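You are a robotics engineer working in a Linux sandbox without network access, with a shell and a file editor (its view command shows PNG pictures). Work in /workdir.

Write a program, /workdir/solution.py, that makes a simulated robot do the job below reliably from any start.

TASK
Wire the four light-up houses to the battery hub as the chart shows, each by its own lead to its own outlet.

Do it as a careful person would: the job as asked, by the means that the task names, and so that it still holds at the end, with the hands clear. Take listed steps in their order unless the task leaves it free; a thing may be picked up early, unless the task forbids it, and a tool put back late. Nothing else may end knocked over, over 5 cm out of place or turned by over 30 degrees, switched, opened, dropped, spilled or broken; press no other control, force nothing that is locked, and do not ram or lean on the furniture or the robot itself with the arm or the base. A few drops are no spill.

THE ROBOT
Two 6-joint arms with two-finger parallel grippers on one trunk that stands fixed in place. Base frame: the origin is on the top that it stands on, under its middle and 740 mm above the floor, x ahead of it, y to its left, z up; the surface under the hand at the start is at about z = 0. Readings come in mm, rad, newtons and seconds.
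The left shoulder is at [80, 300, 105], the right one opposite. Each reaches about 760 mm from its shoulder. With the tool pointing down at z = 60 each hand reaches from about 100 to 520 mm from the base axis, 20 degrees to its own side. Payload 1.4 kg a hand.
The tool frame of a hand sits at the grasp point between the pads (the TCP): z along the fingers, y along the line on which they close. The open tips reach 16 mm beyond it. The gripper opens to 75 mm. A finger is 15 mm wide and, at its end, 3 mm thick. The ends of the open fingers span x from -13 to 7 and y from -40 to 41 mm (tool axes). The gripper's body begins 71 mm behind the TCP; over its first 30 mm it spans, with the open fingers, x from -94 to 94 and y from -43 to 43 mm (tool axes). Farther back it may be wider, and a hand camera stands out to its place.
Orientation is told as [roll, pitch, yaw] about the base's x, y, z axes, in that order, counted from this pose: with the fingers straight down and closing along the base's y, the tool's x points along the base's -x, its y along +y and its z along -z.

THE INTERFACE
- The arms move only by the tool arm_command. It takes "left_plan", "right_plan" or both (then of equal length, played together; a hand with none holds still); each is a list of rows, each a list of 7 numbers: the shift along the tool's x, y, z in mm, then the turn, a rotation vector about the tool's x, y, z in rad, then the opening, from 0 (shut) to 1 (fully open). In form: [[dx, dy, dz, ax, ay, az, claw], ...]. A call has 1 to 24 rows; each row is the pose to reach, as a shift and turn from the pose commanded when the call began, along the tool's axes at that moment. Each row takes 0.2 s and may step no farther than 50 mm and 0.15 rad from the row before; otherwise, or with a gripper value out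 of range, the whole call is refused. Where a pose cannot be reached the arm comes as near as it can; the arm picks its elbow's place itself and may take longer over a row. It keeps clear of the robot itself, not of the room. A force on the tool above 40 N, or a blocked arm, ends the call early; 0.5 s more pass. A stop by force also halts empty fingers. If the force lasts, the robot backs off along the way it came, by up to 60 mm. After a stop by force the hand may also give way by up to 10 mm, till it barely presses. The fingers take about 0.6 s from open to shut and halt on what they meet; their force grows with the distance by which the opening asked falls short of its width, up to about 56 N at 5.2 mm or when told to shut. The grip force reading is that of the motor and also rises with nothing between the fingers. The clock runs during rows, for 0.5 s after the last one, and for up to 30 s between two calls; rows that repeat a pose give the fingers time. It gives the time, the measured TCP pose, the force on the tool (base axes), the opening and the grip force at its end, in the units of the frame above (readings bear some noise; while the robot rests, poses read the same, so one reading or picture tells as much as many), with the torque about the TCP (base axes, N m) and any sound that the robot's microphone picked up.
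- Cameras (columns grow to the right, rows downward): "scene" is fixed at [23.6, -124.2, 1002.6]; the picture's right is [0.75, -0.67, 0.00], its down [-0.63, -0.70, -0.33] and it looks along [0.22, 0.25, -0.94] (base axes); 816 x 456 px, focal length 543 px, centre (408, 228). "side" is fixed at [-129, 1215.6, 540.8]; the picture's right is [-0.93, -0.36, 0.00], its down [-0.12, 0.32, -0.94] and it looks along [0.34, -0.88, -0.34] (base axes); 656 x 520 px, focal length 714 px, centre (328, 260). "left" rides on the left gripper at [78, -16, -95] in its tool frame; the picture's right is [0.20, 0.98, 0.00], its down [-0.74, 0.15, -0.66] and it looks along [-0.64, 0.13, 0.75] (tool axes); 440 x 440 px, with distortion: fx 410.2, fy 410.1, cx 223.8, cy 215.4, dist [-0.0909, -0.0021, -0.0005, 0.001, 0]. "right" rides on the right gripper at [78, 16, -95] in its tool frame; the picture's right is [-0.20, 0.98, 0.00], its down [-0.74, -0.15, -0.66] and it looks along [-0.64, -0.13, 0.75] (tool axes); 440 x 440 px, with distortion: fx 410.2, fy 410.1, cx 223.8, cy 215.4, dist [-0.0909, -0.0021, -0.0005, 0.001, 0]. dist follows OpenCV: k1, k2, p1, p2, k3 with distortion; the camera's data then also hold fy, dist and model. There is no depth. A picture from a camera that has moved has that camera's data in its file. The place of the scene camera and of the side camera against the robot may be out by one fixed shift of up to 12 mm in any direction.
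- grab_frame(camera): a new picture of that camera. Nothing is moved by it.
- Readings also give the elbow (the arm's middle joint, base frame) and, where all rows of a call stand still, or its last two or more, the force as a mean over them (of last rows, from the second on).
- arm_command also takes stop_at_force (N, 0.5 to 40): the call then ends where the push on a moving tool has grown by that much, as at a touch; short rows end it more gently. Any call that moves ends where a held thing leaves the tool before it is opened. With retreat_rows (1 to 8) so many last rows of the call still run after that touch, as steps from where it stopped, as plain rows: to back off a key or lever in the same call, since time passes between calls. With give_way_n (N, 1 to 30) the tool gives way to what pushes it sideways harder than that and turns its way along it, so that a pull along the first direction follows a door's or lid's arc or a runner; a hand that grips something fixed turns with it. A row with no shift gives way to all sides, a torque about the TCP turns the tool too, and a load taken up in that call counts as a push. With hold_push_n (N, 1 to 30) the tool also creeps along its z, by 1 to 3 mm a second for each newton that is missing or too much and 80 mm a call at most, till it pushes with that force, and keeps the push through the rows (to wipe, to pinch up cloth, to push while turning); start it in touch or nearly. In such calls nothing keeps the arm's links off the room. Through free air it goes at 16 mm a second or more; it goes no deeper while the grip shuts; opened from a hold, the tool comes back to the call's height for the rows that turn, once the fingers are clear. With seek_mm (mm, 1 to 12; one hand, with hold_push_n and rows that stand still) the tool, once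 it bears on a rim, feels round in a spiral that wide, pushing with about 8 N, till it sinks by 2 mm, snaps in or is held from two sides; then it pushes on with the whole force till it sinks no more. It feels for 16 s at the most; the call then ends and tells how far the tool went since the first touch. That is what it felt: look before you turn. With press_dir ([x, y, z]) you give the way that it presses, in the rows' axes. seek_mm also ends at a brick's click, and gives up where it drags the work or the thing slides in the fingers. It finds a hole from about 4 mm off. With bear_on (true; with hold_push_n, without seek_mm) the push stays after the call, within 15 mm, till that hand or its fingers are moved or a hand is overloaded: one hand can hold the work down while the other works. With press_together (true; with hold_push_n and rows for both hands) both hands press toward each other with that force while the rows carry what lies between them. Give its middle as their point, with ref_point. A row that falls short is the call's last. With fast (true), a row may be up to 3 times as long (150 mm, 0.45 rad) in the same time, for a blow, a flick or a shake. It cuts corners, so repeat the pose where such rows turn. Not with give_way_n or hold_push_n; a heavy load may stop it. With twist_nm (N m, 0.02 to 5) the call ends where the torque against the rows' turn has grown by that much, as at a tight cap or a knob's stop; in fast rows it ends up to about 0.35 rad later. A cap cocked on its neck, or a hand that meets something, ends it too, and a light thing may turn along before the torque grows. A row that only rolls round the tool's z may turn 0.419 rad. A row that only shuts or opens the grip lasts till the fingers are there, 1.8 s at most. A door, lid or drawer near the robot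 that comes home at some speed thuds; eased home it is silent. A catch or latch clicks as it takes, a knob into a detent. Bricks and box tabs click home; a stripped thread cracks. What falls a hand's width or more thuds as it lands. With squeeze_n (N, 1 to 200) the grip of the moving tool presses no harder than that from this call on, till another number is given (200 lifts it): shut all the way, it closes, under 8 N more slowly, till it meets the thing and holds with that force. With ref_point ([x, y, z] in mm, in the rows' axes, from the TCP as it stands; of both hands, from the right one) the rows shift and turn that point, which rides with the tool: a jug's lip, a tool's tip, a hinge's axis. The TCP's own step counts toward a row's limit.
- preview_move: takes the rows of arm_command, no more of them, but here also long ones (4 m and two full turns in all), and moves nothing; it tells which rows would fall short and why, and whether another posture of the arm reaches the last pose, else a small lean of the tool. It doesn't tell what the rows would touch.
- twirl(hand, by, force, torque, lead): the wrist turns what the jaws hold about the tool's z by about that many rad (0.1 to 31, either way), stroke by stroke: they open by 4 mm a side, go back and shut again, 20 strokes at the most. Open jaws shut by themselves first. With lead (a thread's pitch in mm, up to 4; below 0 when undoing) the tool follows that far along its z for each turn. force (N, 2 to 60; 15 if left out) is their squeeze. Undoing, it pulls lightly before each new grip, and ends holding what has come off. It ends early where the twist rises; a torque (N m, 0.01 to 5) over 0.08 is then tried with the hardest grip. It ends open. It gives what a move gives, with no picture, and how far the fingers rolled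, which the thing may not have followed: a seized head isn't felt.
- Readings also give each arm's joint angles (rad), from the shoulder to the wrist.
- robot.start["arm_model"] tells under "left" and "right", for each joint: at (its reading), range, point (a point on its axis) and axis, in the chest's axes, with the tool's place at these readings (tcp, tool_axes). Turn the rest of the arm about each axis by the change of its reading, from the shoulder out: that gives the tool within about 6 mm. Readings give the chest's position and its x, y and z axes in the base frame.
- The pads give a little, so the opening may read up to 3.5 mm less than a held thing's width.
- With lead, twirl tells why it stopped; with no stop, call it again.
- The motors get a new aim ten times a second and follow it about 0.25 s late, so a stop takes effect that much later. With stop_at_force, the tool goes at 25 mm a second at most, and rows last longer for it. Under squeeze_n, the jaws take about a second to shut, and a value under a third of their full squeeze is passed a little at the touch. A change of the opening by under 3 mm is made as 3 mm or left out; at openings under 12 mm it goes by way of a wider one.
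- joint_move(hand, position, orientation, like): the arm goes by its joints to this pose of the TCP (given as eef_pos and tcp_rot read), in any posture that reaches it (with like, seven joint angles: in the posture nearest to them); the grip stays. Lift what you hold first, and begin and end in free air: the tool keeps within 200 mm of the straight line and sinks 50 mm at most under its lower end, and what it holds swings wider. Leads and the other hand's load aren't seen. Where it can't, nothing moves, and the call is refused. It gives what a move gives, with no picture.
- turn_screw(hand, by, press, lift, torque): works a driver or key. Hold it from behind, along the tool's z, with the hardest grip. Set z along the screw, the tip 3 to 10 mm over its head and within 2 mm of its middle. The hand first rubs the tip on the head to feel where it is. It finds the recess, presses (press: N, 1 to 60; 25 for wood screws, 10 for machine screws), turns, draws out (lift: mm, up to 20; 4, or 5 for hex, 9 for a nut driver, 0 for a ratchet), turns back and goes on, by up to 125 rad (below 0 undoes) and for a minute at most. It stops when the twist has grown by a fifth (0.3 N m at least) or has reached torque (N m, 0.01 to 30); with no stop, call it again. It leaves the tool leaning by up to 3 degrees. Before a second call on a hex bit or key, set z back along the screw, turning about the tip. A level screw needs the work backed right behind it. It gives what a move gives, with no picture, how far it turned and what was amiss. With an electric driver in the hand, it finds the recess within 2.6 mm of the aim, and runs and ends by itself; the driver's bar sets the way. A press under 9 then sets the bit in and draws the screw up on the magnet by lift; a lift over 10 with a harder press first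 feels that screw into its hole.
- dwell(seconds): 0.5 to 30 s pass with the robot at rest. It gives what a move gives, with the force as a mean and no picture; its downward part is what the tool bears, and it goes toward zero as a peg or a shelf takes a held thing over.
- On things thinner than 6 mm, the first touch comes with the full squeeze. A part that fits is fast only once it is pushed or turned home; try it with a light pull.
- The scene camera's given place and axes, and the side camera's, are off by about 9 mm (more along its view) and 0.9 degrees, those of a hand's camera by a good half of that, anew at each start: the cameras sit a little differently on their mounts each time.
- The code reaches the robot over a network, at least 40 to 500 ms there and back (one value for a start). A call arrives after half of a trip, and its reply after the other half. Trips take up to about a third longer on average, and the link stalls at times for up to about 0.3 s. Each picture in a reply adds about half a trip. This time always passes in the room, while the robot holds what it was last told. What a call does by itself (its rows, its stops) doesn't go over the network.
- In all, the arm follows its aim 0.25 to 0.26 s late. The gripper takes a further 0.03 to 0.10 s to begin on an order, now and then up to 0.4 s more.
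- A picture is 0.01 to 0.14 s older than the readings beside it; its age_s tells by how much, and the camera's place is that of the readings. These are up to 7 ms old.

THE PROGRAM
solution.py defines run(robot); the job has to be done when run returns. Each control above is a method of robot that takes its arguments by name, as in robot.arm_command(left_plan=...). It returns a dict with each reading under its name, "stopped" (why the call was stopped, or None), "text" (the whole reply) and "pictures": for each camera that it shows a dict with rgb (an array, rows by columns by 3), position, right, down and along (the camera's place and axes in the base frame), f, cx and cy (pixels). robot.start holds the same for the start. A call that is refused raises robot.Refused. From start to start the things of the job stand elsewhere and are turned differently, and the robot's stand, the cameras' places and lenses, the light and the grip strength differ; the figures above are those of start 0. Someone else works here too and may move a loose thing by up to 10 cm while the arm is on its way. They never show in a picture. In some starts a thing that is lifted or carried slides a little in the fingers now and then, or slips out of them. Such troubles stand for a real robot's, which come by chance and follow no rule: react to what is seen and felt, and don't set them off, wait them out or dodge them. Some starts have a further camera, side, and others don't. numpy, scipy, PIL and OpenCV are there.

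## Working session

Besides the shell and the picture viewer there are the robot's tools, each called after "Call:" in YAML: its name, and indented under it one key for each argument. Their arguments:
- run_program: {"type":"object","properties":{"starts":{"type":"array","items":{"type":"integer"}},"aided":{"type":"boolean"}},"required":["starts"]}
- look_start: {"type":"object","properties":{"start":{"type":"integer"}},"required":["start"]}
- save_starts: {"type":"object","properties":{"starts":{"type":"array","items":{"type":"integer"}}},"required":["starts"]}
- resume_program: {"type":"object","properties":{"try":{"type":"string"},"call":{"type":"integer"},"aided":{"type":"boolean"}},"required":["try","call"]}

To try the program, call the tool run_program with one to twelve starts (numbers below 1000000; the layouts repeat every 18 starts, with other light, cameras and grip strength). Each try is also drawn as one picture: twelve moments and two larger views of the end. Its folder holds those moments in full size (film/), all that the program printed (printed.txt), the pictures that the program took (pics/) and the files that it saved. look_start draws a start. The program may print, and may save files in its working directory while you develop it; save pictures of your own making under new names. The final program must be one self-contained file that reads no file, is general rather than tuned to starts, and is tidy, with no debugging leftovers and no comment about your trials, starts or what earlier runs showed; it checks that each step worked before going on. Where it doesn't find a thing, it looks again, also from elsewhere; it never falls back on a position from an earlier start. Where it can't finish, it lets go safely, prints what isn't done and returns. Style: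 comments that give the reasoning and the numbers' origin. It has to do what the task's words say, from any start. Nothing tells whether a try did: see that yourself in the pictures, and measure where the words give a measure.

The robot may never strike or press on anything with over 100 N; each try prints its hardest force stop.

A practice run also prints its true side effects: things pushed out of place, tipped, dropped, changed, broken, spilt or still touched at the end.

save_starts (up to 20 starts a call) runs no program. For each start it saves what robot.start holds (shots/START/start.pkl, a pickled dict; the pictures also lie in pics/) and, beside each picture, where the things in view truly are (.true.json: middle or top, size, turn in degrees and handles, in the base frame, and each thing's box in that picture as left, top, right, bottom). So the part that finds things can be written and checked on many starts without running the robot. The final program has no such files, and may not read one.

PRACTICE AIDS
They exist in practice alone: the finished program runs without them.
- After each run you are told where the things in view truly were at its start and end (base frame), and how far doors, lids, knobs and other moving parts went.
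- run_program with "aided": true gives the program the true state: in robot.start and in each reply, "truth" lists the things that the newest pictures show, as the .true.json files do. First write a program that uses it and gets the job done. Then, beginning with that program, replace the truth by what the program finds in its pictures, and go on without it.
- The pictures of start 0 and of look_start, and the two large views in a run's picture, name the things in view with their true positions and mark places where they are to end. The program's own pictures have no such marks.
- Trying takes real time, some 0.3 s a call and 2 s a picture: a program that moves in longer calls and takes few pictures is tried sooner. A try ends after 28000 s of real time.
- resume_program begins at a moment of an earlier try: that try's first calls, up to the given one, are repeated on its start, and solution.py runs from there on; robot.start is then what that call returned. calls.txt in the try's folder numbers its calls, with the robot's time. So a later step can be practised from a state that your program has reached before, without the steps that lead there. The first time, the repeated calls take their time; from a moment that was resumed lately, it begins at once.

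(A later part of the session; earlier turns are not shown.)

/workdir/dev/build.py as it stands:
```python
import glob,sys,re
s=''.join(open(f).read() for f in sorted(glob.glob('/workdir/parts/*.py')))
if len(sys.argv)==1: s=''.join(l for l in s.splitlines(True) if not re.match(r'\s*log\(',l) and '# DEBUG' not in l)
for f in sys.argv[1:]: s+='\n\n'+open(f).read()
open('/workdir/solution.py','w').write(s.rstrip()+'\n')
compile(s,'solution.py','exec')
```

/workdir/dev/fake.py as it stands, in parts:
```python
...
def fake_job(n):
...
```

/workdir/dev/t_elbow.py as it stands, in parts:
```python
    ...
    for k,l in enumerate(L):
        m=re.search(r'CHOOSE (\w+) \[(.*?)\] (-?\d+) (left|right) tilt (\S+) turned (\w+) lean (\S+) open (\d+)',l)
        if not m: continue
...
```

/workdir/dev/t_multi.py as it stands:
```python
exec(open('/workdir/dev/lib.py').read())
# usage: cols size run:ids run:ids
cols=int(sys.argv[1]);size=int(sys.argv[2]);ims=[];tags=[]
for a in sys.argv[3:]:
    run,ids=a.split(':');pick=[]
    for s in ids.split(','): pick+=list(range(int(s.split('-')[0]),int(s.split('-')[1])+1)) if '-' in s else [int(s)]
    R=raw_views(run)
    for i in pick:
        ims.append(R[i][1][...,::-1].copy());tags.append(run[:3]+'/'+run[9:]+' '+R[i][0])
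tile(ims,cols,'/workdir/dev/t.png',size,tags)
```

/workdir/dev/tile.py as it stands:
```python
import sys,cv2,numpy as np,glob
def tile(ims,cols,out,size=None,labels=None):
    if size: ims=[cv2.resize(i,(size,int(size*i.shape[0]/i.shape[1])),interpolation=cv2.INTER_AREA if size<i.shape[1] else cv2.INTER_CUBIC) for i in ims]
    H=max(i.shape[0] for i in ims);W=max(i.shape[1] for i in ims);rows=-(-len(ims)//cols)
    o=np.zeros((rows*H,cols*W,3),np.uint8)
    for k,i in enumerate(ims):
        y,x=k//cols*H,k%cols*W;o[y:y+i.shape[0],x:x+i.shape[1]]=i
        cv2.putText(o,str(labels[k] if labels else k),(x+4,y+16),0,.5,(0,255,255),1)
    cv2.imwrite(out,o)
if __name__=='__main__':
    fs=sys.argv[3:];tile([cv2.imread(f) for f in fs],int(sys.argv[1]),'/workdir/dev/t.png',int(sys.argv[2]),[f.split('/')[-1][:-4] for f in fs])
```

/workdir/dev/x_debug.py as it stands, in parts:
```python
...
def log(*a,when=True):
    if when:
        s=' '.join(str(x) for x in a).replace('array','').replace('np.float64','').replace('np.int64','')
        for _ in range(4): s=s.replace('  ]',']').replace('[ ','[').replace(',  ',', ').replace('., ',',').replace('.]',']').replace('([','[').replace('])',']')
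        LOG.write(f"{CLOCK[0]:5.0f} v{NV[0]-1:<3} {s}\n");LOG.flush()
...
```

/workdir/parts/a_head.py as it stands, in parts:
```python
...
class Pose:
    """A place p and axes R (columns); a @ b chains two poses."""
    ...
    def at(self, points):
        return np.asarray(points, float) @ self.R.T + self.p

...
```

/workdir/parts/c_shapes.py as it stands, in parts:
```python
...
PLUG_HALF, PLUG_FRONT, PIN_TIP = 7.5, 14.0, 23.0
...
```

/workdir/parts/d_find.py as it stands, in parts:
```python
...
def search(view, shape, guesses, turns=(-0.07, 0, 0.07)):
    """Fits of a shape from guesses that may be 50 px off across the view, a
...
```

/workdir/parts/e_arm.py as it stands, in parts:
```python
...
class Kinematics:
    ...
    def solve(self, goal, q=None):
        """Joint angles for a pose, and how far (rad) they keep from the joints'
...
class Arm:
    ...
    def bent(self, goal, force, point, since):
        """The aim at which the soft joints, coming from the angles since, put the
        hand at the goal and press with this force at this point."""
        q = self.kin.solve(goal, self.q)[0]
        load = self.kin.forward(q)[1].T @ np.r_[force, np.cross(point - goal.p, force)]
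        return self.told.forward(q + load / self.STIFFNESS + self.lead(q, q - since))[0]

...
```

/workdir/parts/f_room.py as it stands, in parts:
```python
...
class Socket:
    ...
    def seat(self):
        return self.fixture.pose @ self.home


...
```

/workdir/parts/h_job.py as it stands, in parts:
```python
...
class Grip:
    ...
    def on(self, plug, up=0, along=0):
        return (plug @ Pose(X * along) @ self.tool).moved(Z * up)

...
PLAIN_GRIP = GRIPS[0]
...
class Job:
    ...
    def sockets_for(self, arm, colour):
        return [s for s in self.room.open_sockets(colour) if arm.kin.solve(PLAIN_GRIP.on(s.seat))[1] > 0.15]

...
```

```bash
cd /workdir && cat dev/fake.py | head -60; cat dev/resume.sh; cat dev/x_resume.py; cat dev/x_debug.py; cat dev/x_inject.py
```

```text
exec(open('/workdir/dev/lib.py').read())
exec(open('/workdir/dev/layouts.py').read().split('\n',1)[1].split("if __name__")[0])
class FakeRobot:
    def __init__(s,n): s.start=pickle.load(open(f'/workdir/shots/{n}/start.pkl','rb'))
HUBY={0:100,2:50,11:50,14:290}
def fake_job(n):
    job=Job(FakeRobot(n));room=job.room;hy=HUBY.get(n,0)
    room.hub=Fixture(hub_shape);room.hub.pose=Pose([425,hy,0])
    for c,dy,num in (('red',200,4),('white',300,3),('yellow',400,1),('blue',-210,2)):
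        h=Fixture(house_shape);h.pose=Pose([425,hy+dy,0]);room.houses.append(h)
        room.sockets+=[Socket(f'outlet {num}',room.hub,outlet(num),c),Socket('its house',h,Z*SOCKET_Z,c)]
    room.span=(hy-325,hy+515)
    T=layout(n)
    for t in T:
        if t['name'].endswith('plug'):
            c=t['name'].split()[0];L=[l for l in T if l['name']==c+' lead']
            if not L: continue
            K=np.array(L[0]['corners']);p=np.array(t['centre']);k=K[np.linalg.norm(K-p,axis=1).argmin()];d=p-k
            if norm(d)>30: d=p-np.array(L[0]['centre'])
            if all(norm(q.pose.p-p)>5 for q in room.plugs): room.plugs.append(Plug(c,level([p[0],p[1],7.5],np.arctan2(d[1],d[0]))))
    for l in T:
        if l['name'].endswith('lead'):
            K=np.array(l['corners']);pts=strung(np.vstack([K,K[:1]]),3)
            room.cords[l['name'].split()[0]][np.linalg.norm(room.cells[:,None,:2]-pts[:,:2],axis=2).min(axis=1)<4]=1
    return job
#!/bin/bash
cd /workdir; python3 dev/build.py dev/x_debug.py dev/x_resume.py "$@"
MODEL={'arm_model': {'left': {'at': [0.00925, 0.43424, 0.0, 1.36031, 1.35804, 1.55334, 0.01833], 'range': [[-2.58309, 3.01942], [-1.53589, 2.05949], [0.0, 0.0], [0.03491, 3.05433], [-1.53589, 1.53589], [0.03491, 3.10669], [-2.05949, 2.05949]], 'point': [[60.0, 300.0, -40.9], [80.0, 299.8, 0.0], [80.0, 299.8, 0.0], [191.1, 298.8, 239.5], [443.3, 296.4, 243.7], [481.9, 296.1, 169.2], [442.0, 295.8, 134.4]], 'axis': [[0.0, 0.0, -1.0], [0.0093, 1.0, 0.0], [0.0, 0.0, 0.0], [0.0093, 1.0, 0.0], [0.0093, 1.0, 0.0], [0.9999, -0.0093, -0.011], [0.0112, 0.0173, 0.9998]], 'slides': [False, False, False, False, False, False, False], 'tcp': [396.6, 293.2, 3.9], 'tool_axes': [[-0.9999, -0.0091, 0.0113], [-0.0093, 0.9998, -0.0172], [-0.0112, -0.0173, -0.9998]]}, 'right': {'at':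 [0.0103, 0.45187, 0.0, 1.28788, 1.4193, 1.55701, 0.01658], 'range': [[-2.58309, 3.01942], [-1.53589, 2.05949], [0.0, 0.0], [0.03491, 3.05433], [-1.53589, 1.53589], [0.03491, 3.10669], [-2.05949, 2.05949]], 'point': [[60.0, -300.0, -40.9], [80.0, -299.8, 0.0], [80.0, -299.8, 0.0], [195.3, -298.6, 237.5], [446.8, -296.0, 255.5], [485.1, -295.6, 180.8], [445.0, -295.6, 146.2]], 'axis': [[0.0, 0.0, 1.0], [-0.0103, 0.9999, 0.0], [0.0, 0.0, 0.0], [-0.0103, 0.9999, 0.0], [-0.0103, 0.9999, 0.0], [-0.9998, -0.0103, 0.0173], [-0.0175, 0.0136, -0.9998]], 'slides': [False, False, False, False, False, False, False], 'tcp': [398.7, -293.5, 16.0], 'tool_axes': [[-0.9998, 0.0062, 0.0175], [0.0065, 0.9999, 0.0135], [-0.0175, 0.0136, -0.9998]]}}}
HUBY=0
class Proxy:
    def __init__(s,r):
        s.r=r;st=dict(r.arm_command(left_plan=[[0,0,0,0,0,0,1]]*5,right_plan=[[0,0,0,0,0,0,1]]*5))
        st['pictures']={c:r.grab_frame(camera=c)['pictures'][c] for c in ('left','right')}
        st['arm_model']=r.start.get('arm_model') or MODEL['arm_model'];s.start=st
        print('model given' if 'arm_model' in r.start else 'model borrowed')
    def __getattr__(s,k): return getattr(s.r,k)
def run(robot):
    job=Job(Proxy(robot))
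    try:
        for arm in job.hands.arms: arm.move(arm.pose.moved([-40,0,30]))
        room,hands=job.room,job.hands
        room.hub=Fixture(hub_shape);room.hub.pose=Pose([425,HUBY,0]);room.span=(HUBY-325,HUBY+515)
        for c,dy,num in (('red',200,4),('white',300,3),('yellow',400,1),('blue',-210,2)):
            h=Fixture(house_shape);h.pose=Pose([425,HUBY+dy,0]);room.houses.append(h)
            room.sockets+=[Socket(f'outlet {num}',room.hub,outlet(num),c),Socket('its house',h,Z*SOCKET_Z,c)]
        for s in room.sockets: s.filled=True
        hands.park(hands.arms[1]);hands.busy=hands.arms[0]
        for a,fs in ((0,[2,1,0,4,4]),(1,[3,4,4])):
            for k,f in enumerate(fs):
                f=room.fixtures[f];v=hands.look_at(f.pose.at(Z*32),245,(.15,.3,.45),(-.5+a)*(k==len(fs)-1),above=.12,arms=[hands.arms[a]])
                fits=search(v.hiding([(f.pose@s.home).at(PLUG_BODY) for s in room.sockets if s.fixture is f],12),f.shape,[f.pose.moved(Y*y) for y in (-15,0,15)])
                log('NOTE seed',[(x.pose.p.round(),round(x.support,2),x.count) for x in fits])
                if fits and fits[0].support>.45: hands.calibration.learn(v,f,fits[0])
        for f in job.room.fixtures: job.check_fixture(f,0)
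        job.room.plugs=[p for p in job.room.plugs if job.room.open_sockets(p.colour) and job.room.before_row(p.pose.p)>40]
        job.wire()
    except Trouble as t: print('gave up',t)
    job.finish()
import pickle,time
np.set_printoptions(suppress=True,precision=2,linewidth=250)
LOG=open('log.txt','w');CLOCK=[0.0];NV=[0];VF=open('views.pkl','wb')
def log(*a,when=True):
    if when:
        s=' '.join(str(x) for x in a).replace('array','').replace('np.float64','').replace('np.int64','')
        for _ in range(4): s=s.replace('  ]',']').replace('[ ','[').replace(',  ',', ').replace('., ',',').replace('.]',']').replace('([','[').replace('])',']')
        LOG.write(f"{CLOCK[0]:5.0f} v{NV[0]-1:<3} {s}\n");LOG.flush()
def show(p): return f"{p.p.round(1)} {np.degrees(rotvec(p.R)).round(1)}"
_look,_take=Arm.look,Arm.take
def look(self):
    v=_look(self);NV[0]+=1
    pickle.dump((f"{NV[0]-1} {self.side[0]} t{CLOCK[0]:.0f}",v.rgb.clip(0,255).astype(np.uint8),v.pose.p,v.pose.R,v.tool.p,v.tool.R,v.f,v.c,v.dist,float(self.width)),VF);VF.flush()
    return v
def take(self,r):
    CLOCK[0]=r['clock'];_take(self,r)
Arm.look,Arm.take=look,take
# fault injection
COUNT=dict(plug=0,push=0,tip=0,lay=0)
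_plug_in,_push_home,_pin_tip,_press,_lay=Job.plug_in,Job.push_home,Job.pin_tip,Job.press,Job.lay_down
def drop(arm):
    log('NOTE INJECT drop at',arm.pose.p.round());arm.fingers(30);arm.fingers(0)
def plug_in(self,arm,socket):
    COUNT['plug']+=1;COUNT['tip']=0
    if COUNT['plug']==2:
        end=socket.fixture.pose@socket.home@Pose(-X*99+Z*45)@self.held.inv()
        try: self.hands.travel(arm,end);drop(arm)
        except Trouble as t: log('NOTE inject failed',t)
    return _plug_in(self,arm,socket)
def pin_tip(self,arm,socket,fixture):
    COUNT['tip']+=1
    if COUNT['plug']==4 and COUNT['tip']==2:
        log('NOTE INJECT slide');self.held=self.held@Pose([3,0,-2],rot(Y*.12))
    if COUNT['plug']==7 and COUNT['tip']==2: drop(arm)
    return _pin_tip(self,arm,socket,fixture)
def push_home(self,arm,socket,fixture,since):
    COUNT['push']+=1
    if COUNT['push'] in (3,7):
        log('NOTE INJECT no push');Job.press=lambda *a:None
    try: return _push_home(self,arm,socket,fixture,since)
    finally: Job.press=_press
Job.plug_in,Job.push_home,Job.pin_tip=plug_in,push_home,pin_tip
```

```bash
cd /workdir && sed -n 110,348p parts/f_room.py
```

```text
        """How much of this lead's cord was last seen round each point: 1 for a cord through it."""
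        cord = self.cells[self.cords[colour] > 0.5]
        return np.exp(-(distances(points[:, None], cord) / 25) ** 2).sum(axis=1) / 12

    def parking(self, colour, start, earlier):
        """Free spots to which a plug may be moved from this pose, and what speaks against
        each: the bows of the leads that are wired earlier, the way there, and its cord
        being drawn over other plugs or shoved among the things beyond the row's ends."""
        middle, half, spots = np.mean(self.span), np.ptp(self.span) / 2, self.open_spots()
        for socket in self.sockets:
            if socket.filled and socket.colour == colour:
                spots = spots[distances(spots, socket.seat.p) < 0.7 * CORD_LENGTH]
        fold = -start.R[:, 0] * CORD_LENGTH / 2
        cords = np.linspace(spots, start.p + fold, 12)
        costs = (8 * self.exposure(earlier, spots) + distances(spots, start.p) / 100
                 + np.maximum(abs(spots[:, 1] + fold[1] - middle) - half, 0) / 50)
        for other in self.plugs:
            if norm(other.pose.p - start.p) > 10:
                apart, harm = distances(cords, other.pose.p), 0.4 if other.colour == colour else 1.2
                costs += 20 * (apart[0] < 45) + harm * ramp(apart.min(axis=0), 50, 25)
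        return spots, costs

    def lead_order(self, colours):
        """Loose plugs have to make way for each lead's bow. Gives the order with the least of that."""
        wired = [c for c in COLOURS if c not in colours]

        @functools.cache
        def effort(colour, earlier):
            return sum(self.exposure(earlier, [p.pose.p])[0]
                       * (1 + self.parking(colour, p.pose, [*wired, *earlier])[1].min(initial=9))
                       for p in self.loose(colour))

        costs = {order: sum(effort(c, frozenset(order[:k])) for k, c in enumerate(order))
                 for order in itertools.permutations(colours)}
        log("NOTE orders", [(''.join(c[0] for c in o), round(float(costs[o]), 1)) for o in sorted(costs, key=costs.get)[:4]])
        return list(min(costs, key=costs.get))

    def overhung(self, point, reach):
        return any(s.filled and norm((s.seat.p - point)[:2]) < reach for s in self.sockets)

    def drop(self, plug):
        self.plugs = [p for p in self.plugs if p is not plug]

    def forget(self, colour):
        self.plugs = [p for p in self.plugs if p.colour != colour]

    def stirred(self):
        """A lead is being moved, and it may drag others along."""
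        for socket in self.sockets:
            socket.checked = False
        for plug in self.plugs:
            plug.covered = False

    def before_row(self, points):
        """How far these points lie before the faces with the sockets."""
        faces = np.array(sorted((f.pose.p for f in self.fixtures), key=lambda p: p[1]))
        return np.interp(points[..., 1], faces[:, 1], faces[:, 0]) - points[..., 0]

    def obstacles(self, but=None):
        """A function that gives points' distances from all that a hand must not meet."""
        blocks = self.STAND + self.FEET + [b for f in self.fixtures for b in f.blocks()]
        plugs = [p.pose for p in self.plugs if p is not but]
        plugs += [s.seat for s in self.sockets if s.filled and s is not but]
        blocks += [(pose, -half, half) for pose in plugs
                   for half in np.array([(PLUG_FRONT, PLUG_HALF, PLUG_HALF), (PIN_TIP, 3, 3)])]
        if np.isfinite(self.span).all():
            # Other things stand beyond the row's ends, none higher than a house's eaves.
            blocks += [(Pose(Y * self.span[0]), (120, -900, 0), (900, 0, EAVES_Z)),
                       (Pose(Y * self.span[1]), (120, 0, 0), (900, 900, EAVES_Z)),
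                       (self.hub.pose, (110, -900, 0), (300, 900, 400))]       # the chart and the wall
        low, high = (np.array([b[k] for b in blocks], float) for k in (1, 2))
        axes = np.array([b[0].R for b in blocks])
        centres = np.array([b[0].at(c) for b, c in zip(blocks, (low + high) / 2)])

        def gaps(points):
            out = abs((points - centres[:, None]) @ axes) - (high - low)[:, None] / 2
            return (np.linalg.norm(np.maximum(out, 0), axis=2) + np.minimum(out.max(axis=2), 0)).min(axis=0)
        return gaps

    @staticmethod
    def plain(view, points):
        """Would a plug that lay at these points show whole and large enough?"""
        points = np.atleast_2d(points)
        near = (points - view.pose.p) @ view.pose.R[:, 2] < view.f[0] / 1.1
        return near & view.sees(points[:, None] + box((-20, -20, 0), (20, 20, 0))[::2]).all(axis=1) & view.sees(points)

    def note(self, view):
        """Brings the loose plugs and the cords up to date from a picture, and
        gives the plugs that it shows."""
        shown = []
        depth = (self.cells - view.pose.p) @ view.pose.R[:, 2]
        seen = view.sees(self.cells) & (depth > 50) & (depth < 400) & (self.before_row(self.cells) > 15)
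        uv = view.project(self.cells[seen])
        for colour in COLOURS:
            if seen.any():
                self.cords[colour][seen] = sample(cv2.dilate(view.strands(colour), np.ones((5, 5))), uv)
            wanted = len(self.open_sockets(colour)) if self.sockets else 2
            found = [f for f in find_plugs(view, colour) if self.may_be_loose(view, f, colour)] if wanted else []
            found = sorted(found, key=lambda fit: -fit.rating)[:wanted]
            old, new = self.loose(colour), []
            for fit in found:
                plug = min(old, key=lambda p: norm(p.pose.p - fit.pose.p), default=None)
                if plug is not None and norm(plug.pose.p - fit.pose.p) < 20:
                    old.remove(plug)
                    plug.update(fit)
                else:
                    plug = Plug(colour, fit.pose, fit.sureness)
                new.append(plug)
            shown += new
            # If that makes too many, the one nearest to a newcomer is where that has come from.
            old.sort(key=lambda p: -min([norm(p.pose.p - f.pose.p) for f in found] or [0]))
            new += [p for p in old if not self.plain(view, p.pose.p)[0]]
            self.plugs = [p for p in self.plugs if p.colour != colour] + new[:wanted]
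            log("   note", colour, [(f.pose.p.round(), round(np.degrees(f.pose.heading)), round(float(f.rating), 2), f.count) for f in found], when=found)
        return shown

    def may_be_loose(self, view, fit, colour):
        """Whole plugs rate over 0.8, bits of white things up to 0.7. Less will do
        where a plug is known to lie, as a cord may cover some of it."""
        place = fit.pose.p
        known = any(norm(p.pose.p - place) < 10 for p in self.loose(colour))
        return (fit.rating > (0.72 if colour == "white" and not known else 0.6) and fit.count > 30
                and self.before_row(place) > 0 and self.span[0] - 60 < place[1] < self.span[1] + 60
                and not any(norm(view.project(s.seat.p) - view.project(place)) < 10 * view.scale(s.seat.p)
                            for s in self.sockets if s.filled and s.colour == colour))


# ---------------------------------------------------------------- getting about

class Hands:
    """Both arms; one works while the other waits out of its way."""
    TRAVEL_Z = 85       # a held plug clears the plinths, and has not far to fall

    def __init__(self, robot, room):
        self.room, self.arms = room, [Arm(robot, side) for side in ("left", "right")]
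        self.calibration = Calibration(self.arms)
        self.busy = None

    def clearance(self, arm, opening, but=None):
        """A function that gives a pose's clearance; the hand may come to rest turned
        by two degrees about its fingertips."""
        points, gaps = hand_points(arm.mount, opening), self.room.obstacles(but)
        doubt = 0.035 * distances(points, Z * 16)
        return lambda pose: float((gaps(pose.at(points)) - doubt).min())

    def way(self, arm, goal, opening, but=None):
        """The stops on the shortest clear way to a pose, or None."""
        clearance = self.clearance(arm, max(opening, arm.width), but)
        needed = min(8, clearance(arm.pose), clearance(goal)) - 2
        lowest = self.TRAVEL_Z if norm((goal.p - arm.pose.p)[:2]) > 60 else 0

        def by_ways(pose):
            shifts = {(dx, 0, max(0, z - pose.p[2])) for dx in (0, -70, 70) for z in (lowest, 135, 185)}
            poses = [p for p in map(pose.moved, sorted(shifts)) if arm.kin.solve(p)[1] > 0.02]
            if sum(p.p[2] > 130 for p in poses) < 3:        # at the edge of its reach, it has to turn or draw in
                high = pose.moved(Z * max(0, 135 - pose.p[2]))
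                drawn_in = high.moved(90 * arm.kin.homeward(high.p))
                poses = (poses or [pose]) + [arm.kin.eased(high), arm.kin.eased(drawn_in)]
            return poses

        def clear(stops):
            q = arm.q
            for a, b in zip([arm.pose] + stops, stops):
                try:
                    route = arm.kin.route(a, q, b, 200)
                except Trouble:
                    return False
                q = route[-1]
                if any(clearance(arm.kin.forward(step)[0]) < needed for step in route):
                    return False
            return True

        middle = [[], [hand_pose(arm.kin.base + [270, 0, 150], 0, 0.3)]]
        ways = [[a] * (norm(a.p - arm.pose.p) > 5) + m + [b] * (norm(b.p - goal.p) > 5) + [goal]
                for a, m, b in itertools.product(by_ways(arm.pose), middle, by_ways(goal))]
        ways.sort(key=lambda stops: sum(norm(a.p - b.p) + 10 for a, b in zip([arm.pose] + stops, stops)))
        return next((stops for stops in ways[:60] if clear(stops)), None)

    def travel(self, arm, goal, opening=None, but=None):
        """Takes a hand to a pose, first parking the other."""
        if self.busy not in (None, arm):
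            self.park(self.busy)
        opening = arm.opening if opening is None else opening
        stops = self.way(arm, goal, opening, but)
        if stops is None:
            raise Trouble(f"no clear way for the {arm.side} hand")
        self.busy = arm
        for stop in stops:
            if opening == 0 and arm.width > 5:
                arm.carry(stop)
            else:
                arm.move(stop, opening=opening)
        log("  travel", arm.side, len(stops), "legs to", goal.p.round(), "miss", (arm.pose.p - goal.p).round(1))

    @staticmethod
    def waiting(arm):
        """High over its own side of the table."""
        out = np.sign(arm.kin.base[1])
        return hand_pose(arm.kin.base + [190, 170 * out, 200], 0.7 * out, 0.35)

    def uncorner(self, arm):
        """Between the stand and the ends of its reach a hand may have no way on. Up and
        homeward lies only the robot itself, which the arm keeps clear of."""
        for _ in range(3):
            if self.way(arm, self.waiting(arm), arm.opening):
                return
            log("NOTE cornered", arm.side, arm.pose.p.round(), arm.q)
            arm.shift(Z * 25 + 50 * arm.kin.homeward(arm.pose.p), 100)

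    def park(self, arm):
        self.uncorner(arm)
        self.travel(arm, self.waiting(arm))
        self.busy = None

    def look_at(self, point, distance=250, tilts=(0.15, 0.3, 0.0, 0.45, -0.2, -0.4), heading=None, turn=0.0,
                above=0.33, opening=75, arms=None):
        """A view with this point above the picture's middle (by that tangent), where
        the fingers don't hide it; along the heading if there is one, else along the arm."""
        options, asides = [], np.arange(-6, 7) / 4 if heading is None else np.arange(-3, 4) / 4
        for arm, (rank, tilt), aside, farther in itertools.product(
                arms or self.arms, enumerate(tilts), asides, (0, -40, 80)):
            axes = hand_pose(point, turn + aside + (arm.kin.bearing(point) if heading is None else heading), tilt).R
            ray = arm.eye.R @ [0, -above, 1] / np.hypot(above, 1)
            pose = Pose(point - axes @ (arm.eye.p + (distance + farther) * ray), axes)
            cost = 0.4 * rank + abs(aside) * (1 if heading is None else 3) + 1.2 * (arm is not self.busy)
            options.append((cost + abs(farther) / 10, arm, pose))
        clearances, vain = {arm: self.clearance(arm, opening) for arm in self.arms}, 0
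        for _, arm, pose in cheapest_first(options):
            if clearances[arm](pose) > 10 and arm.kin.solve(pose)[1] > 0.05 and self.way(arm, pose, opening):
                try:
                    self.travel(arm, pose, opening)
                    return arm.look()
                except Trouble as trouble:
                    print("setback on the way to a look:", trouble)
                    log("SETBACK in look", trouble)
                    vain += 1
                    if vain == 3:
                        break
        return None
```

```bash
cd /workdir && cat dev/build.py; head -20 dev/lib.py; cat > dev/t_fling.py <<'EOF'
exec(open('/workdir/dev/fake.py').read())
job=fake_job(7)
for s in job.room.sockets:
    for arm in job.hands.arms:
        if s not in job.sockets_for(arm,s.colour): continue
        goal=PLAIN_GRIP.on(s.seat@Pose(-X*15));q=arm.kin.solve(goal)[0];arm.q=q
        out=[]
        for F in (15,30):
            for up in (0,.3,.6):
                aim=arm.bent(goal,F*np.array([-1,0,up]),s.seat.at(X*PLUG_FRONT),q)
                out.append((aim@PLAIN_GRIP.held).p-s.seat.p)
        print(s.colour,s.name,arm.side,*[o.round().astype(int) for o in out])
EOF
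python3 dev/t_fling.py; grep -n "pushed\|inspect red" runs/033_start79/log.txt | tail -5; tail -60 runs/033_start79/calls.txt | cut -c1-110
```

```text
import glob,sys,re
s=''.join(open(f).read() for f in sorted(glob.glob('/workdir/parts/*.py')))
if len(sys.argv)==1: s=''.join(l for l in s.splitlines(True) if not re.match(r'\s*log\(',l) and '# DEBUG' not in l)
for f in sys.argv[1:]: s+='\n\n'+open(f).read()
open('/workdir/solution.py','w').write(s.rstrip()+'\n')
compile(s,'solution.py','exec')
import glob,json,pickle,sys,os,time
for f in sorted(glob.glob('/workdir/parts/*.py')): exec(compile(open(f).read(),f,'exec'))
sys.path.insert(0,'/workdir/dev')
from tile import tile
np.set_printoptions(suppress=True,precision=2,linewidth=170)
def loadpic(f):
    j=json.load(open(f[:-4]+'.json'));j['rgb']=cv2.imread(f)[...,::-1].copy();return j
def tool_of(r,side): return Pose(r[side+'_eef_pos'],Rotation.from_euler('xyz',r[side+'_tcp_rot']).as_matrix()@TOOL_DOWN)
def draw(view,items,z=2,crop=None,mask=True):
    im=np.clip(view.rgb,0,255).astype(np.uint8)[...,::-1].copy()
    if mask: im[(view.free<.5)&(cv2.dilate(view.free,np.ones((3,3)))>.5)]=(255,128,0)
    pts=[]
    for shape,pose in items:
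        f=find_edges(view,shape(view,pose),pose,2)
        if f is None: continue
        P,n,t,tr,g=f;uv=view.project(pose.at(P));pts+=list(zip(uv,(tr>.5)&(abs(((uv-t)*n).sum(1))<1)))
    lo=np.zeros(2,int)
    if crop and pts:
        U=np.array([p[0] for p in pts]);lo=np.maximum(U.min(0)-crop,0).astype(int);hi=(U.max(0)+crop).astype(int);im=im[lo[1]:hi[1],lo[0]:hi[0]]
    im=cv2.resize(im,None,fx=z,fy=z,interpolation=cv2.INTER_CUBIC)
red outlet 4 left [-109   14  -20] [-96   3  -4] [-83  -7  13] [-200   39  -14] [-176   17    6] [-153   -3   32]
red outlet 4 right [-111  -23  -24] [-94 -13 -12] [-78  -4   1] [-204  -54  -14] [-174  -35   -6] [-143  -15   10]
red its house left [-125   18  -28] [-104   13  -20] [-84   7 -10] [-233   40  -11] [-195   29  -12] [-155   18   -5]
white outlet 3 left [-108   18  -21] [-94   7  -7] [-81  -3   9] [-199   45  -15] [-173   24    1] [-147    3   24]
white outlet 3 right [-109  -21  -22] [-94 -10 -10] [-79  -1   4] [-200  -51  -15] [-172  -30   -2] [-144   -9   16]
white its house left [-132    0  -29] [-109    0  -22] [-88   0 -12] [-245    0   -9] [-205    0  -13] [-163    0   -8]
yellow outlet 1 left [-111   23  -24] [-94  13 -13] [-78   4   1] [-204   54  -14] [-174   35   -6] [-143   15   10]
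yellow outlet 1 right [-109  -14  -20] [-96  -3  -4] [-83   7  13] [-200  -39  -14] [-176  -17    6] [-153    3   32]
yellow its house left [-125  -18  -28] [-105  -13  -20] [-84  -7 -10] [-233  -40  -11] [-195  -29  -12] [-155  -18   -5]
blue outlet 2 left [-109   21  -22] [-94  11 -10] [-79   1   4] [-200   51  -15] [-172   30   -2] [-144    9   16]
blue outlet 2 right [-108  -18  -21] [-94  -7  -7] [-81   3   9] [-199  -45  -15] [-173  -24    1] [-147   -3   24]
blue its house right [-126  -17  -28] [-105  -12  -20] [-85  -7 -10] [-235  -37  -10] [-196  -27  -12] [-156  -17   -6]
542:  912 v221   inspect red its house [-1.   0.3 -0.6] [1.4 -1.1 -0.1] support 0.92 101 inside 1.0
545:  914 v222   inspect red its house [-1.5  0.3 -0.5] [0.5 -0.8  0.5] support 0.92 101 inside 0.99
550:  919 v224    pushed 30
554:  924 v226   inspect red its house [-1.   0.4 -0.4] [1.7 -0.2  0.4] support 0.99 97 inside 1.0
557:  926 v227   inspect red its house [-1.6  0.1 -0.6] [2.4 0.7 0.8] support 0.96 84 inside 1.0
588 860.1 s arm_command
589 860.3 s grab_frame
590 861.4 s arm_command
591 861.5 s grab_frame
592 862.6 s arm_command
593 862.7 s grab_frame
594 866.7 s arm_command
595 866.8 s grab_frame
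596 869.1 s arm_command
597 869.3 s grab_frame
598 870.5 s arm_command
599 872.3 s arm_command
600 873.9 s arm_command
601 874.1 s grab_frame
602 876.7 s arm_command
603 876.8 s grab_frame
604 879.8 s arm_command
605 879.9 s grab_frame
606 885.7 s arm_command
607 889.0 s arm_command
608 889.1 s grab_frame
609 891.6 s arm_command
610 891.7 s grab_frame
611 893.5 s arm_command
612 893.6 s grab_frame
613 895.4 s arm_command
614 895.5 s grab_frame
615 897.4 s arm_command
616 897.5 s grab_frame
617 897.7 s grab_frame
618 900.3 s arm_command
619 900.4 s grab_frame
620 901.5 s arm_command
621 903.4 s arm_command
622 905.0 s arm_command
623 905.1 s grab_frame
624 907.7 s arm_command
625 907.9 s grab_frame
626 910.3 s arm_command
627 910.4 s grab_frame
628 912.2 s arm_command
629 912.3 s grab_frame
630 913.9 s arm_command
631 914.1 s grab_frame
632 916.1 s arm_command
633 916.2 s grab_frame
634 916.4 s grab_frame
635 919.0 s arm_command
636 919.1 s grab_frame
637 920.2 s arm_command
638 922.1 s arm_command
639 923.7 s arm_command
640 923.8 s grab_frame
641 926.4 s arm_command
642 926.5 s grab_frame
643 928.8 s arm_command
644 928.9 s grab_frame
645 931.1 s arm_command
646 931.2 s grab_frame
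647 934.3 s arm_command
```

```bash
cd /workdir && grep -c "tip \[" runs/03*/log.txt | wc -l; grep -n "NOTE missed\|did not find\|not home\|askew" runs/02[78]*/log.txt runs/03*/log.txt | cut -c1-150; echo; cat runs/03*/log.txt | grep SETBACK | sed -E 's/^ *[0-9]+ v[0-9-]+ +//; s/(red|blue|white|yellow)/C/; s/(left|right)/S/; s/[0-9.]+/N/g' | cut -c1-90 | sort | uniq -c | sort -rn
```

```text
38
runs/027_start10/log.txt:646: 1027 v259 SETBACK the blue plug is not home in outlet 2
runs/027_start12/log.txt:392:  696 v163 NOTE missed [1.  -4.2 -0.3]
runs/027_start16/log.txt:317:  522 v128 NOTE missed [-5.6  1.4  2.1]
runs/027_start16/log.txt:318:  522 v128 SETBACK the red plug sits askew in the fingers
runs/027_start16/log.txt:410:  650 v164 NOTE missed [0.3 -2.2  0.8]
runs/027_start16/log.txt:435:  665 v172 NOTE missed [0.3 -1.8 -1. ]
runs/027_start16/log.txt:454:  678 v178 NOTE missed [0.3 -1.1 -0.6]
runs/027_start16/log.txt:470:  689 v183 NOTE missed [-0.2  1.1 -0.7]
runs/027_start16/log.txt:500:  714 v192 SETBACK the red plug is not home in outlet 4
runs/027_start3/log.txt:346:  617 v132 NOTE missed [1.8 -0.1  0.9]
runs/027_start3/log.txt:355:  627 v136 NOTE missed [-1.  -0.4 -2.8]
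runs/027_start4/log.txt:207:  398 v81  NOTE missed [1.2 2.5 2.3]
runs/027_start6/log.txt:483:  917 v202 NOTE missed [-4.7 -1.5 -3. ]
runs/027_start6/log.txt:515:  948 v212 SETBACK the blue plug is not home in outlet 2
runs/027_start7/log.txt:301:  494 v116 NOTE missed [1.5 1.2 3.4]
runs/028_start14/log.txt:300:  452 v124 NOTE missed [0.9 5.1 2.4]
runs/028_start14/log.txt:315:  465 v131 SETBACK the yellow plug did not find its house
runs/028_start14/log.txt:353:  546 v149 NOTE missed [1.1 2.6 2.4]
runs/028_start16/log.txt:166:  249 v64  SETBACK the white plug is not home in its house
runs/028_start16/log.txt:186:  264 v71  SETBACK the white plug is not home in its house
runs/028_start16/log.txt:389:  563 v161 SETBACK the red plug is not home in its house
runs/028_start16/log.txt:449:  628 v185 SETBACK the red plug is not home in its house
runs/028_start40/log.txt:238:  405 v90  NOTE missed [1.4 -2.5  2.9]
runs/028_start44/log.txt:147:  218 v56  NOTE missed [-0.5 -3.7  0.1]
runs/028_start44/log.txt:415:  602 v162 NOTE missed [1.4 3.4 0.7]
runs/030_start40/log.txt:394:  689 v165 NOTE missed [1.5 -3.2  0.8]
runs/030_start45/log.txt:303:  464 v125 NOTE missed [1.2 0.7 3.3]
runs/030_start46/log.txt:182:  275 v62  NOTE missed [0.3 0.1 3.8]
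runs/030_start46/log.txt:506:  736 v198 NOTE missed [0.6 3.7 4.8]
runs/030_start48/log.txt:201:  326 v77  NOTE missed [0.7 2.7 2.9]
runs/030_start48/log.txt:356:  586 v148 NOTE missed [1.4 -3.  -1.1]
runs/030_start48/log.txt:472:  764 v204 NOTE missed [0.7 2.3 3.2]
runs/030_start50/log.txt:196:  344 v78  NOTE missed [-0.3  3.8  2.3]
runs/030_start50/log.txt:781: 1360 v314 NOTE missed [0.3 4.6 4.8]
runs/031_start53/log.txt:612: 1189 v256 NOTE missed [1.6 1.1 3.5]
runs/031_start54/log.txt:228:  377 v85  NOTE missed [0.1 -3.8  0.6]
runs/031_start55/log.txt:311:  642 v122 NOTE missed [0.2 -0.8  4.1]
runs/031_start56/log.txt:474:  919 v182 NOTE missed [1.9 3.5 1.2]
runs/031_start57/log.txt:225:  421 v79  NOTE missed [-0.1  3.5  0.2]
runs/031_start58/log.txt:870: 1475 v351 NOTE missed [1.5 -0.2  0.3]
runs/031_start58/log.txt:887: 1490 v359 NOTE missed [1.8 -0.2  0.2]
runs/031_start58/log.txt:896: 1499 v363 NOTE missed [1.5 -0.2  0.2]
runs/031_start58/log.txt:913: 1513 v371 NOTE missed [-0.4  4.   0.4]
runs/031_start58/log.txt:924: 1523 v376 NOTE missed [1.5 -0.2  0.2]
runs/031_start58/log.txt:933: 1533 v380 NOTE missed [1.7 -0.2  0.3]
runs/031_start58/log.txt:934: 1535 v380 SETBACK the blue plug did not find its house
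runs/031_start60/log.txt:413:  649 v161 NOTE missed [0.4 3.4 3.7]
runs/031_start61/log.txt:370:  579 v145 NOTE missed [1.  2.5 3.8]
runs/031_start62/log.txt:172:  300 v67  NOTE missed [0.7 1.5 3.8]
runs/031_start62/log.txt:304:  529 v126 NOTE missed [1.5 4.5 4.4]
runs/032_start56/log.txt:335:  679 v134 NOTE missed [-0.5 -3.2  1.9]
runs/032_start56/log.txt:388:  769 v159 NOTE missed [1.3 3.7 0. ]
runs/032_start64/log.txt:432:  850 v176 NOTE missed [0.3 3.9 1.1]
runs/032_start64/log.txt:443:  864 v181 NOTE missed [0.3 -3.2 -1.8]
runs/032_start64/log.txt:596: 1211 v254 NOTE missed [0.5 -3.3  3.1]
runs/032_start65/log.txt:453:  722 v183 NOTE missed [1.1 4.7 3.6]
runs/032_start67/log.txt:281:  430 v109 NOTE missed [0.9 -3.2  0.9]
runs/032_start68/log.txt:367:  575 v146 NOTE missed [0.9 4.6 1.6]
runs/032_start68/log.txt:612:  956 v256 NOTE missed [1.  -3.2  1.7]
runs/032_start69/log.txt:382:  852 v159 NOTE missed [0.8 -4.3  1. ]
runs/032_start69/log.txt:399:  875 v167 NOTE missed [0.9  1.5 -2.8]
runs/033_start70/log.txt:303:  584 v124 NOTE missed [0.2 -4.   0.5]
runs/033_start73/log.txt:910: 1653 v364 NOTE missed [0.9 3.5 1.6]
runs/033_start76/log.txt:252:  393 v90  NOTE missed [-0.1 -3.9  1.5]

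    119 SETBACK the C plug is no longer where it was
     49 SETBACK a pose is out of reach
     46 SETBACK the C lead lies over its own plug
     28 SETBACK the C plug needs another grip
     21 SETBACK another cord hangs on the C plug
     19 SETBACK the C plug is not held well: the fingers are N mm apart
     18 SETBACK the fingers do not get down by the C lead
     14 SETBACK a cord holds the S hand back
      6 SETBACK the fingers missed the C cord
      6 SETBACK the C cord is not where it seemed to be
      6 SETBACK in look the S arm was held up: row N (row N: the arm would meet the robot's body; 
      3 SETBACK there is no room for the fingers by the C plug
      2 SETBACK the S arm was held up: stopped in row N (left hand): the force on the tool passed 
      2 SETBACK no clear way for the S hand
      1 SETBACK the S arm was held up: row N (row N: the arm would meet the robot's body; short by
      1 SETBACK the C plug did not find its house
```

```bash
cd /workdir && for r in runs/033*; do grep -n -A0 "gentle\|not held well\|CHOOSE" $r/log.txt | grep -B2 -A3 "not held well" | sed "s|^|${r#runs/} |" | cut -c1-150; done
```

```text
033_start70 --
033_start70 336:  626 v138    gentle 19.9
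033_start70 337:  628 v139 SETBACK the red plug is not held well: the fingers are 19.2 mm apart
033_start70 --
033_start70 341:  637 v140 CHOOSE red [291. 132.   8] -117 left tilt -0.35 turned False lean 0 open 34 None 5.0
033_start70 --
033_start70 --
033_start70 --
033_start70 352:  654 v144    gentle 20.3
033_start70 353:  657 v145 SETBACK the red plug is not held well: the fingers are 19.6 mm apart
033_start70 --
033_start70 369:  687 v149 CHOOSE cord red end [306. 163.   3] at [278. 218.   3] to [220.  360.    7.5] left tilt -0.2 turned True lean 0 open 17
033_start70 --
033_start70 --
033_start70 --
033_start70 422:  777 v168    gentle 19.9
033_start70 423:  780 v169 SETBACK the red plug is not held well: the fingers are 19.2 mm apart
033_start70 --
033_start70 427:  789 v170 CHOOSE red [266. 268.   9] -93 left tilt 0.1 turned False lean 0 open 34 None 6.1
033_start70 --
033_start70 --
033_start70 --
033_start70 611: 1185 v240    gentle 19.9
033_start70 612: 1188 v241 SETBACK the red plug is not held well: the fingers are 19.6 mm apart
033_start70 --
033_start70 616: 1197 v242 CHOOSE red [262. 339.  11] -48 left tilt 0.5 turned False lean 0 open 34 outlet 4 4.3
033_start70 --
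033_start70 624: 1209 v245    gentle 19.2
033_start70 625: 1212 v246 SETBACK the red plug is not held well: the fingers are 18.9 mm apart
033_start70 --
033_start70 639: 1242 v250 CHOOSE cord red end [244. 362.   3] at [212. 377.   3] to [280.  440.    7.5] left tilt -0.2 turned True lean 0 open 17
033_start70 --
033_start72 --
033_start72 460:  801 v170    gentle 18.7
033_start72 461:  804 v171 SETBACK the yellow plug is not held well: the fingers are 18.7 mm apart
033_start72 --
033_start72 466:  814 v172 CHOOSE yellow [260. 474.   7] -105 left tilt 0.3 turned True lean 0 open 34 None 5.5
033_start72 --
033_start72 --
033_start72 --
033_start72 587: 1027 v222    gentle 18.7
033_start72 588: 1030 v223 SETBACK the yellow plug is not held well: the fingers are 18.3 mm apart
033_start72 --
033_start72 592: 1038 v224 CHOOSE yellow [233. 309.  16] -166 left tilt -0.35 turned True lean 0 open 34 None 6.7
033_start72 --
033_start72 --
033_start72 --
033_start72 732: 1275 v286    gentle 18.7
033_start72 733: 1278 v287 SETBACK the red plug is not held well: the fingers are 18.7 mm apart
033_start72 --
033_start72 740: 1291 v289 CHOOSE cord red end [254. -17.   3] at [282.  28.   3] to [180.  140.    7.5] right tilt 0.3 turned False lean 0 open 17
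033_start72 --
033_start77 --
033_start77 240:  420 v88     gentle 19.8
033_start77 241:  423 v89  SETBACK the yellow plug is not held well: the fingers are 19.1 mm apart
033_start77 --
033_start77 246:  433 v90  CHOOSE yellow [227. -18.   2] 26 left tilt 0.5 turned False lean 0 open 26 its house 3.9
033_start77 --
```

```bash
cd /workdir && python3 - <<'EOF'
import glob,re,collections
out=[]
for r in sorted(glob.glob('runs/033*')):
    L=open(r+'/log.txt').read().splitlines();g=None
    for i,l in enumerate(L):
        if 'CHOOSE' in l: g=l.split('CHOOSE')[1]
        if 'gentle' in l:
            w=float(l.split()[-1]);n=L[i+1]
            m=re.search(r' w (\S+)',n) or re.search(r'are (\S+) mm',n)
            out.append((w,float(m.group(1)) if m else None,r[-2:],l.split()[1],g))
print(collections.Counter(round(o[0]) for o in out))
for o in sorted(out,key=lambda o:o[0]):
    if o[0]>15.3 or o[0]<13.5: print(o)
EOF
grep -n "not held well\|force on the tool" runs/03[012]*/log.txt runs/02[5-8]*/log.txt | cut -c1-140
```

```text
Counter({14: 99, 15: 54, 16: 7, 20: 5, 19: 4, 17: 1})
(15.5, 14.0, '76', 'v22', ' blue [250. 232.   7] -100 left tilt 0.5 turned False lean 0 open 34 None 4.1')
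(15.6, 14.4, '74', 'v46', ' blue [351. 232.   8] -95 left tilt 0.5 turned False lean 0 open 34 outlet 2 1.2')
(15.8, 14.5, '73', 'v121', ' blue [244. -54.  10] -97 left tilt 0.5 turned False lean 0 open 34 None 4.1')
(16.0, 14.4, '72', 'v272', ' red [263.   6.  12] -162 left tilt 0.3 turned False lean 0 open 34 None 4.2')
(16.4, 14.0, '70', 'v114', ' red [277. 116.  10] -76 left tilt 0.5 turned False lean 0.3 open 26 its house 2.6')
(16.4, 14.0, '72', 'v120', ' red [258. 107.   8] -108 left tilt 0.5 turned False lean 0 open 34 None 4.1')
(16.5, 15.4, '74', 'v59', ' blue [364. 213.   7] -24 left tilt 0.5 turned False lean 0 open 34 None 3.5')
(16.6, 15.1, '76', 'v191', ' blue [205. 222.   8] -87 left tilt 0.5 turned False lean 0 open 34 outlet 2 2.4')
(18.7, 18.7, '72', 'v170', ' yellow [178. 142.  14] 35 left tilt 0.3 turned False lean 0 open 34 None 5.1')
(18.7, 18.3, '72', 'v222', ' yellow [234. 330.  12] 161 left tilt -0.15 turned True lean 0 open 34 None 5.8')
(18.7, 18.7, '72', 'v286', ' red [224. -19.  13] -171 right tilt 0.5 turned True lean 0 open 34 None 5.6')
(19.2, 18.9, '70', 'v245', ' red [262. 339.  11] -48 left tilt 0.5 turned False lean 0 open 34 outlet 4 4.3')
(19.8, 19.1, '77', 'v88', ' yellow [221. -15.  12] 24 left tilt 0.5 turned False lean 0.3 open 26 its house 5.1')
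(19.9, 19.2, '70', 'v138', ' red [294. 131.   5] -119 left tilt 0.5 turned False lean 0 open 34 outlet 4 1.9')
(19.9, 19.2, '70', 'v168', ' red [263. 266.  12] -92 left tilt 0.3 turned False lean 0.15 open 26 None 5.8')
(19.9, 19.6, '70', 'v240', ' red [264. 341.  12] -59 left tilt 0.5 turned False lean 0 open 26 outlet 4 3.2')
(20.3, 19.6, '70', 'v144', ' red [288. 136.  16] -116 left tilt 0.5 turned False lean 0.15 open 26 outlet 4 5.6')
runs/030_start45/log.txt:450:  769 v193 SETBACK the yellow plug is not held well: the fingers are 19.2 mm apart
runs/031_start53/log.txt:554: 1085 v230 SETBACK the blue plug is not held well: the fingers are 19.0 mm apart
runs/031_start54/log.txt:424:  689 v168 SETBACK the yellow plug is not held well: the fingers are 20.3 mm apart
runs/031_start56/log.txt:527: 1024 v203 SETBACK the left arm was held up: stopped in row 1 (left hand): the force on the tool passed its lim
runs/031_start57/log.txt:575: 1081 v233 SETBACK the yellow plug is not held well: the fingers are 19.0 mm apart
runs/031_start59/log.txt:257:  422 v101 SETBACK the yellow plug is not held well: the fingers are 18.7 mm apart
runs/032_start56/log.txt:202:  432 v75  SETBACK the left arm was held up: stopped in row 1 (left hand): the force on the tool passed its lim
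runs/032_start64/log.txt:333:  665 v132 SETBACK the red plug is not held well: the fingers are 19.4 mm apart
runs/032_start66/log.txt:420:  883 v183 SETBACK the blue plug is not held well: the fingers are 19.4 mm apart
runs/032_start66/log.txt:436:  923 v190 SETBACK the blue plug is not held well: the fingers are 19.8 mm apart
runs/032_start66/log.txt:448:  956 v195 SETBACK the blue plug is not held well: the fingers are 19.4 mm apart
runs/032_start68/log.txt:412:  633 v165 SETBACK the blue plug is not held well: the fingers are 1.1 mm apart
runs/025_start27/log.txt:359:  574 v148 SETBACK in look the right arm was held up: stopped in row 6 (right hand): the force on the tool pass
runs/025_start27/log.txt:360:  576 v148 SETBACK in look the right arm was held up: stopped in row 6 (right hand): the force on the tool pass
runs/025_start27/log.txt:361:  578 v148 SETBACK in look the right arm was held up: stopped in row 5 (right hand): the force on the tool pass
runs/026_start1/log.txt:153:  253 v51  SETBACK the white plug is not held well: the fingers are 0.0 mm apart
runs/026_start1/log.txt:377:  630 v148 SETBACK the red plug is not held well: the fingers are 0.0 mm apart
runs/026_start14/log.txt:213:  318 v84  SETBACK the white plug is not held well: the fingers are 0.0 mm apart
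runs/026_start14/log.txt:428:  586 v179 SETBACK the red plug is not held well: the fingers are 1.1 mm apart
runs/026_start16/log.txt:127:  205 v46  SETBACK the white plug is not held well: the fingers are 0.0 mm apart
runs/026_start16/log.txt:317:  475 v127 SETBACK the blue plug is not held well: the fingers are 0.0 mm apart
runs/026_start16/log.txt:340:  525 v136 SETBACK the left arm was held up: stopped in row 8 (left hand): the force on the tool passed its lim
runs/026_start16/log.txt:376:  579 v152 SETBACK the red plug is not held well: the fingers are 0.0 mm apart
runs/026_start17/log.txt:135:  254 v53  SETBACK the white plug is not held well: the fingers are 0.0 mm apart
runs/026_start17/log.txt:361:  614 v150 SETBACK the left arm was held up: stopped in row 8 (left hand): the force on the tool passed its lim
runs/026_start27/log.txt:152:  251 v54  SETBACK the white plug is not held well: the fingers are 0.0 mm apart
runs/026_start27/log.txt:407:  631 v164 SETBACK the left arm was held up: stopped in row 9 (left hand): the force on the tool passed its lim
runs/026_start5/log.txt:156:  237 v55  SETBACK the white plug is not held well: the fingers are 0.0 mm apart
runs/026_start5/log.txt:407:  613 v167 SETBACK the red plug is not held well: the fingers are 0.0 mm apart
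runs/027_start27/log.txt:393:  702 v163 SETBACK the blue plug is not held well: the fingers are 19.6 mm apart
runs/028_start16/log.txt:472:  648 v195 SETBACK the red plug is not held well: the fingers are 19.4 mm apart
runs/028_start44/log.txt:457:  646 v181 SETBACK the right arm was held up: stopped in row 1 (right hand): the force on the tool passed its l
```

```bash
cd /workdir && diff old/parts_032/h_job.py parts/h_job.py; python3 dev/t_multi.py 4 330 033_start70:138,139,144,145,168,169,240,241,245,246,243,244
```

```text
16c16
<         self.tilt, self.lean, self.opening = tilt, lean, opening
---
>         self.tilt, self.opening = tilt, opening
252,258d251
<         if abs(grip.lean) > 0.2:
<             # Shut hard, leaning fingers would wedge the plug against the table; so it is lifted a little first.
<             arm.fingers(0, squeeze_n=15)
<             held = arm.pose.inv() @ pose
<             arm.shift(Z * 5, 40, False)
<             pose = arm.pose @ held
<             log("   gentle", arm.width)
310c303,304
<             pose = self.close_on(arm, grip, plug.pose, locate, landing=landing)
---
>             # A hard squeeze may wedge a rolled plug against the table, so it is lifted off that first.
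>             pose = self.close_on(arm, grip, plug.pose, locate, landing=landing, squeeze=15)
312c306,310
<             self.take_hold(arm, grip, pose)
---
>             held = arm.pose.inv() @ pose
>             log("   gentle", arm.width)
>             arm.shift(Z * 4, 40, False)
>             arm.fingers(0, squeeze_n=200)
>             self.take_hold(arm, grip, arm.pose @ held)
314c312
<         low, ahead = arm.pose.moved(Z * 3), pose.R[:, 0] * [1, 1, 0]
---
>         low, ahead = arm.pose, pose.R[:, 0] * [1, 1, 0]
```

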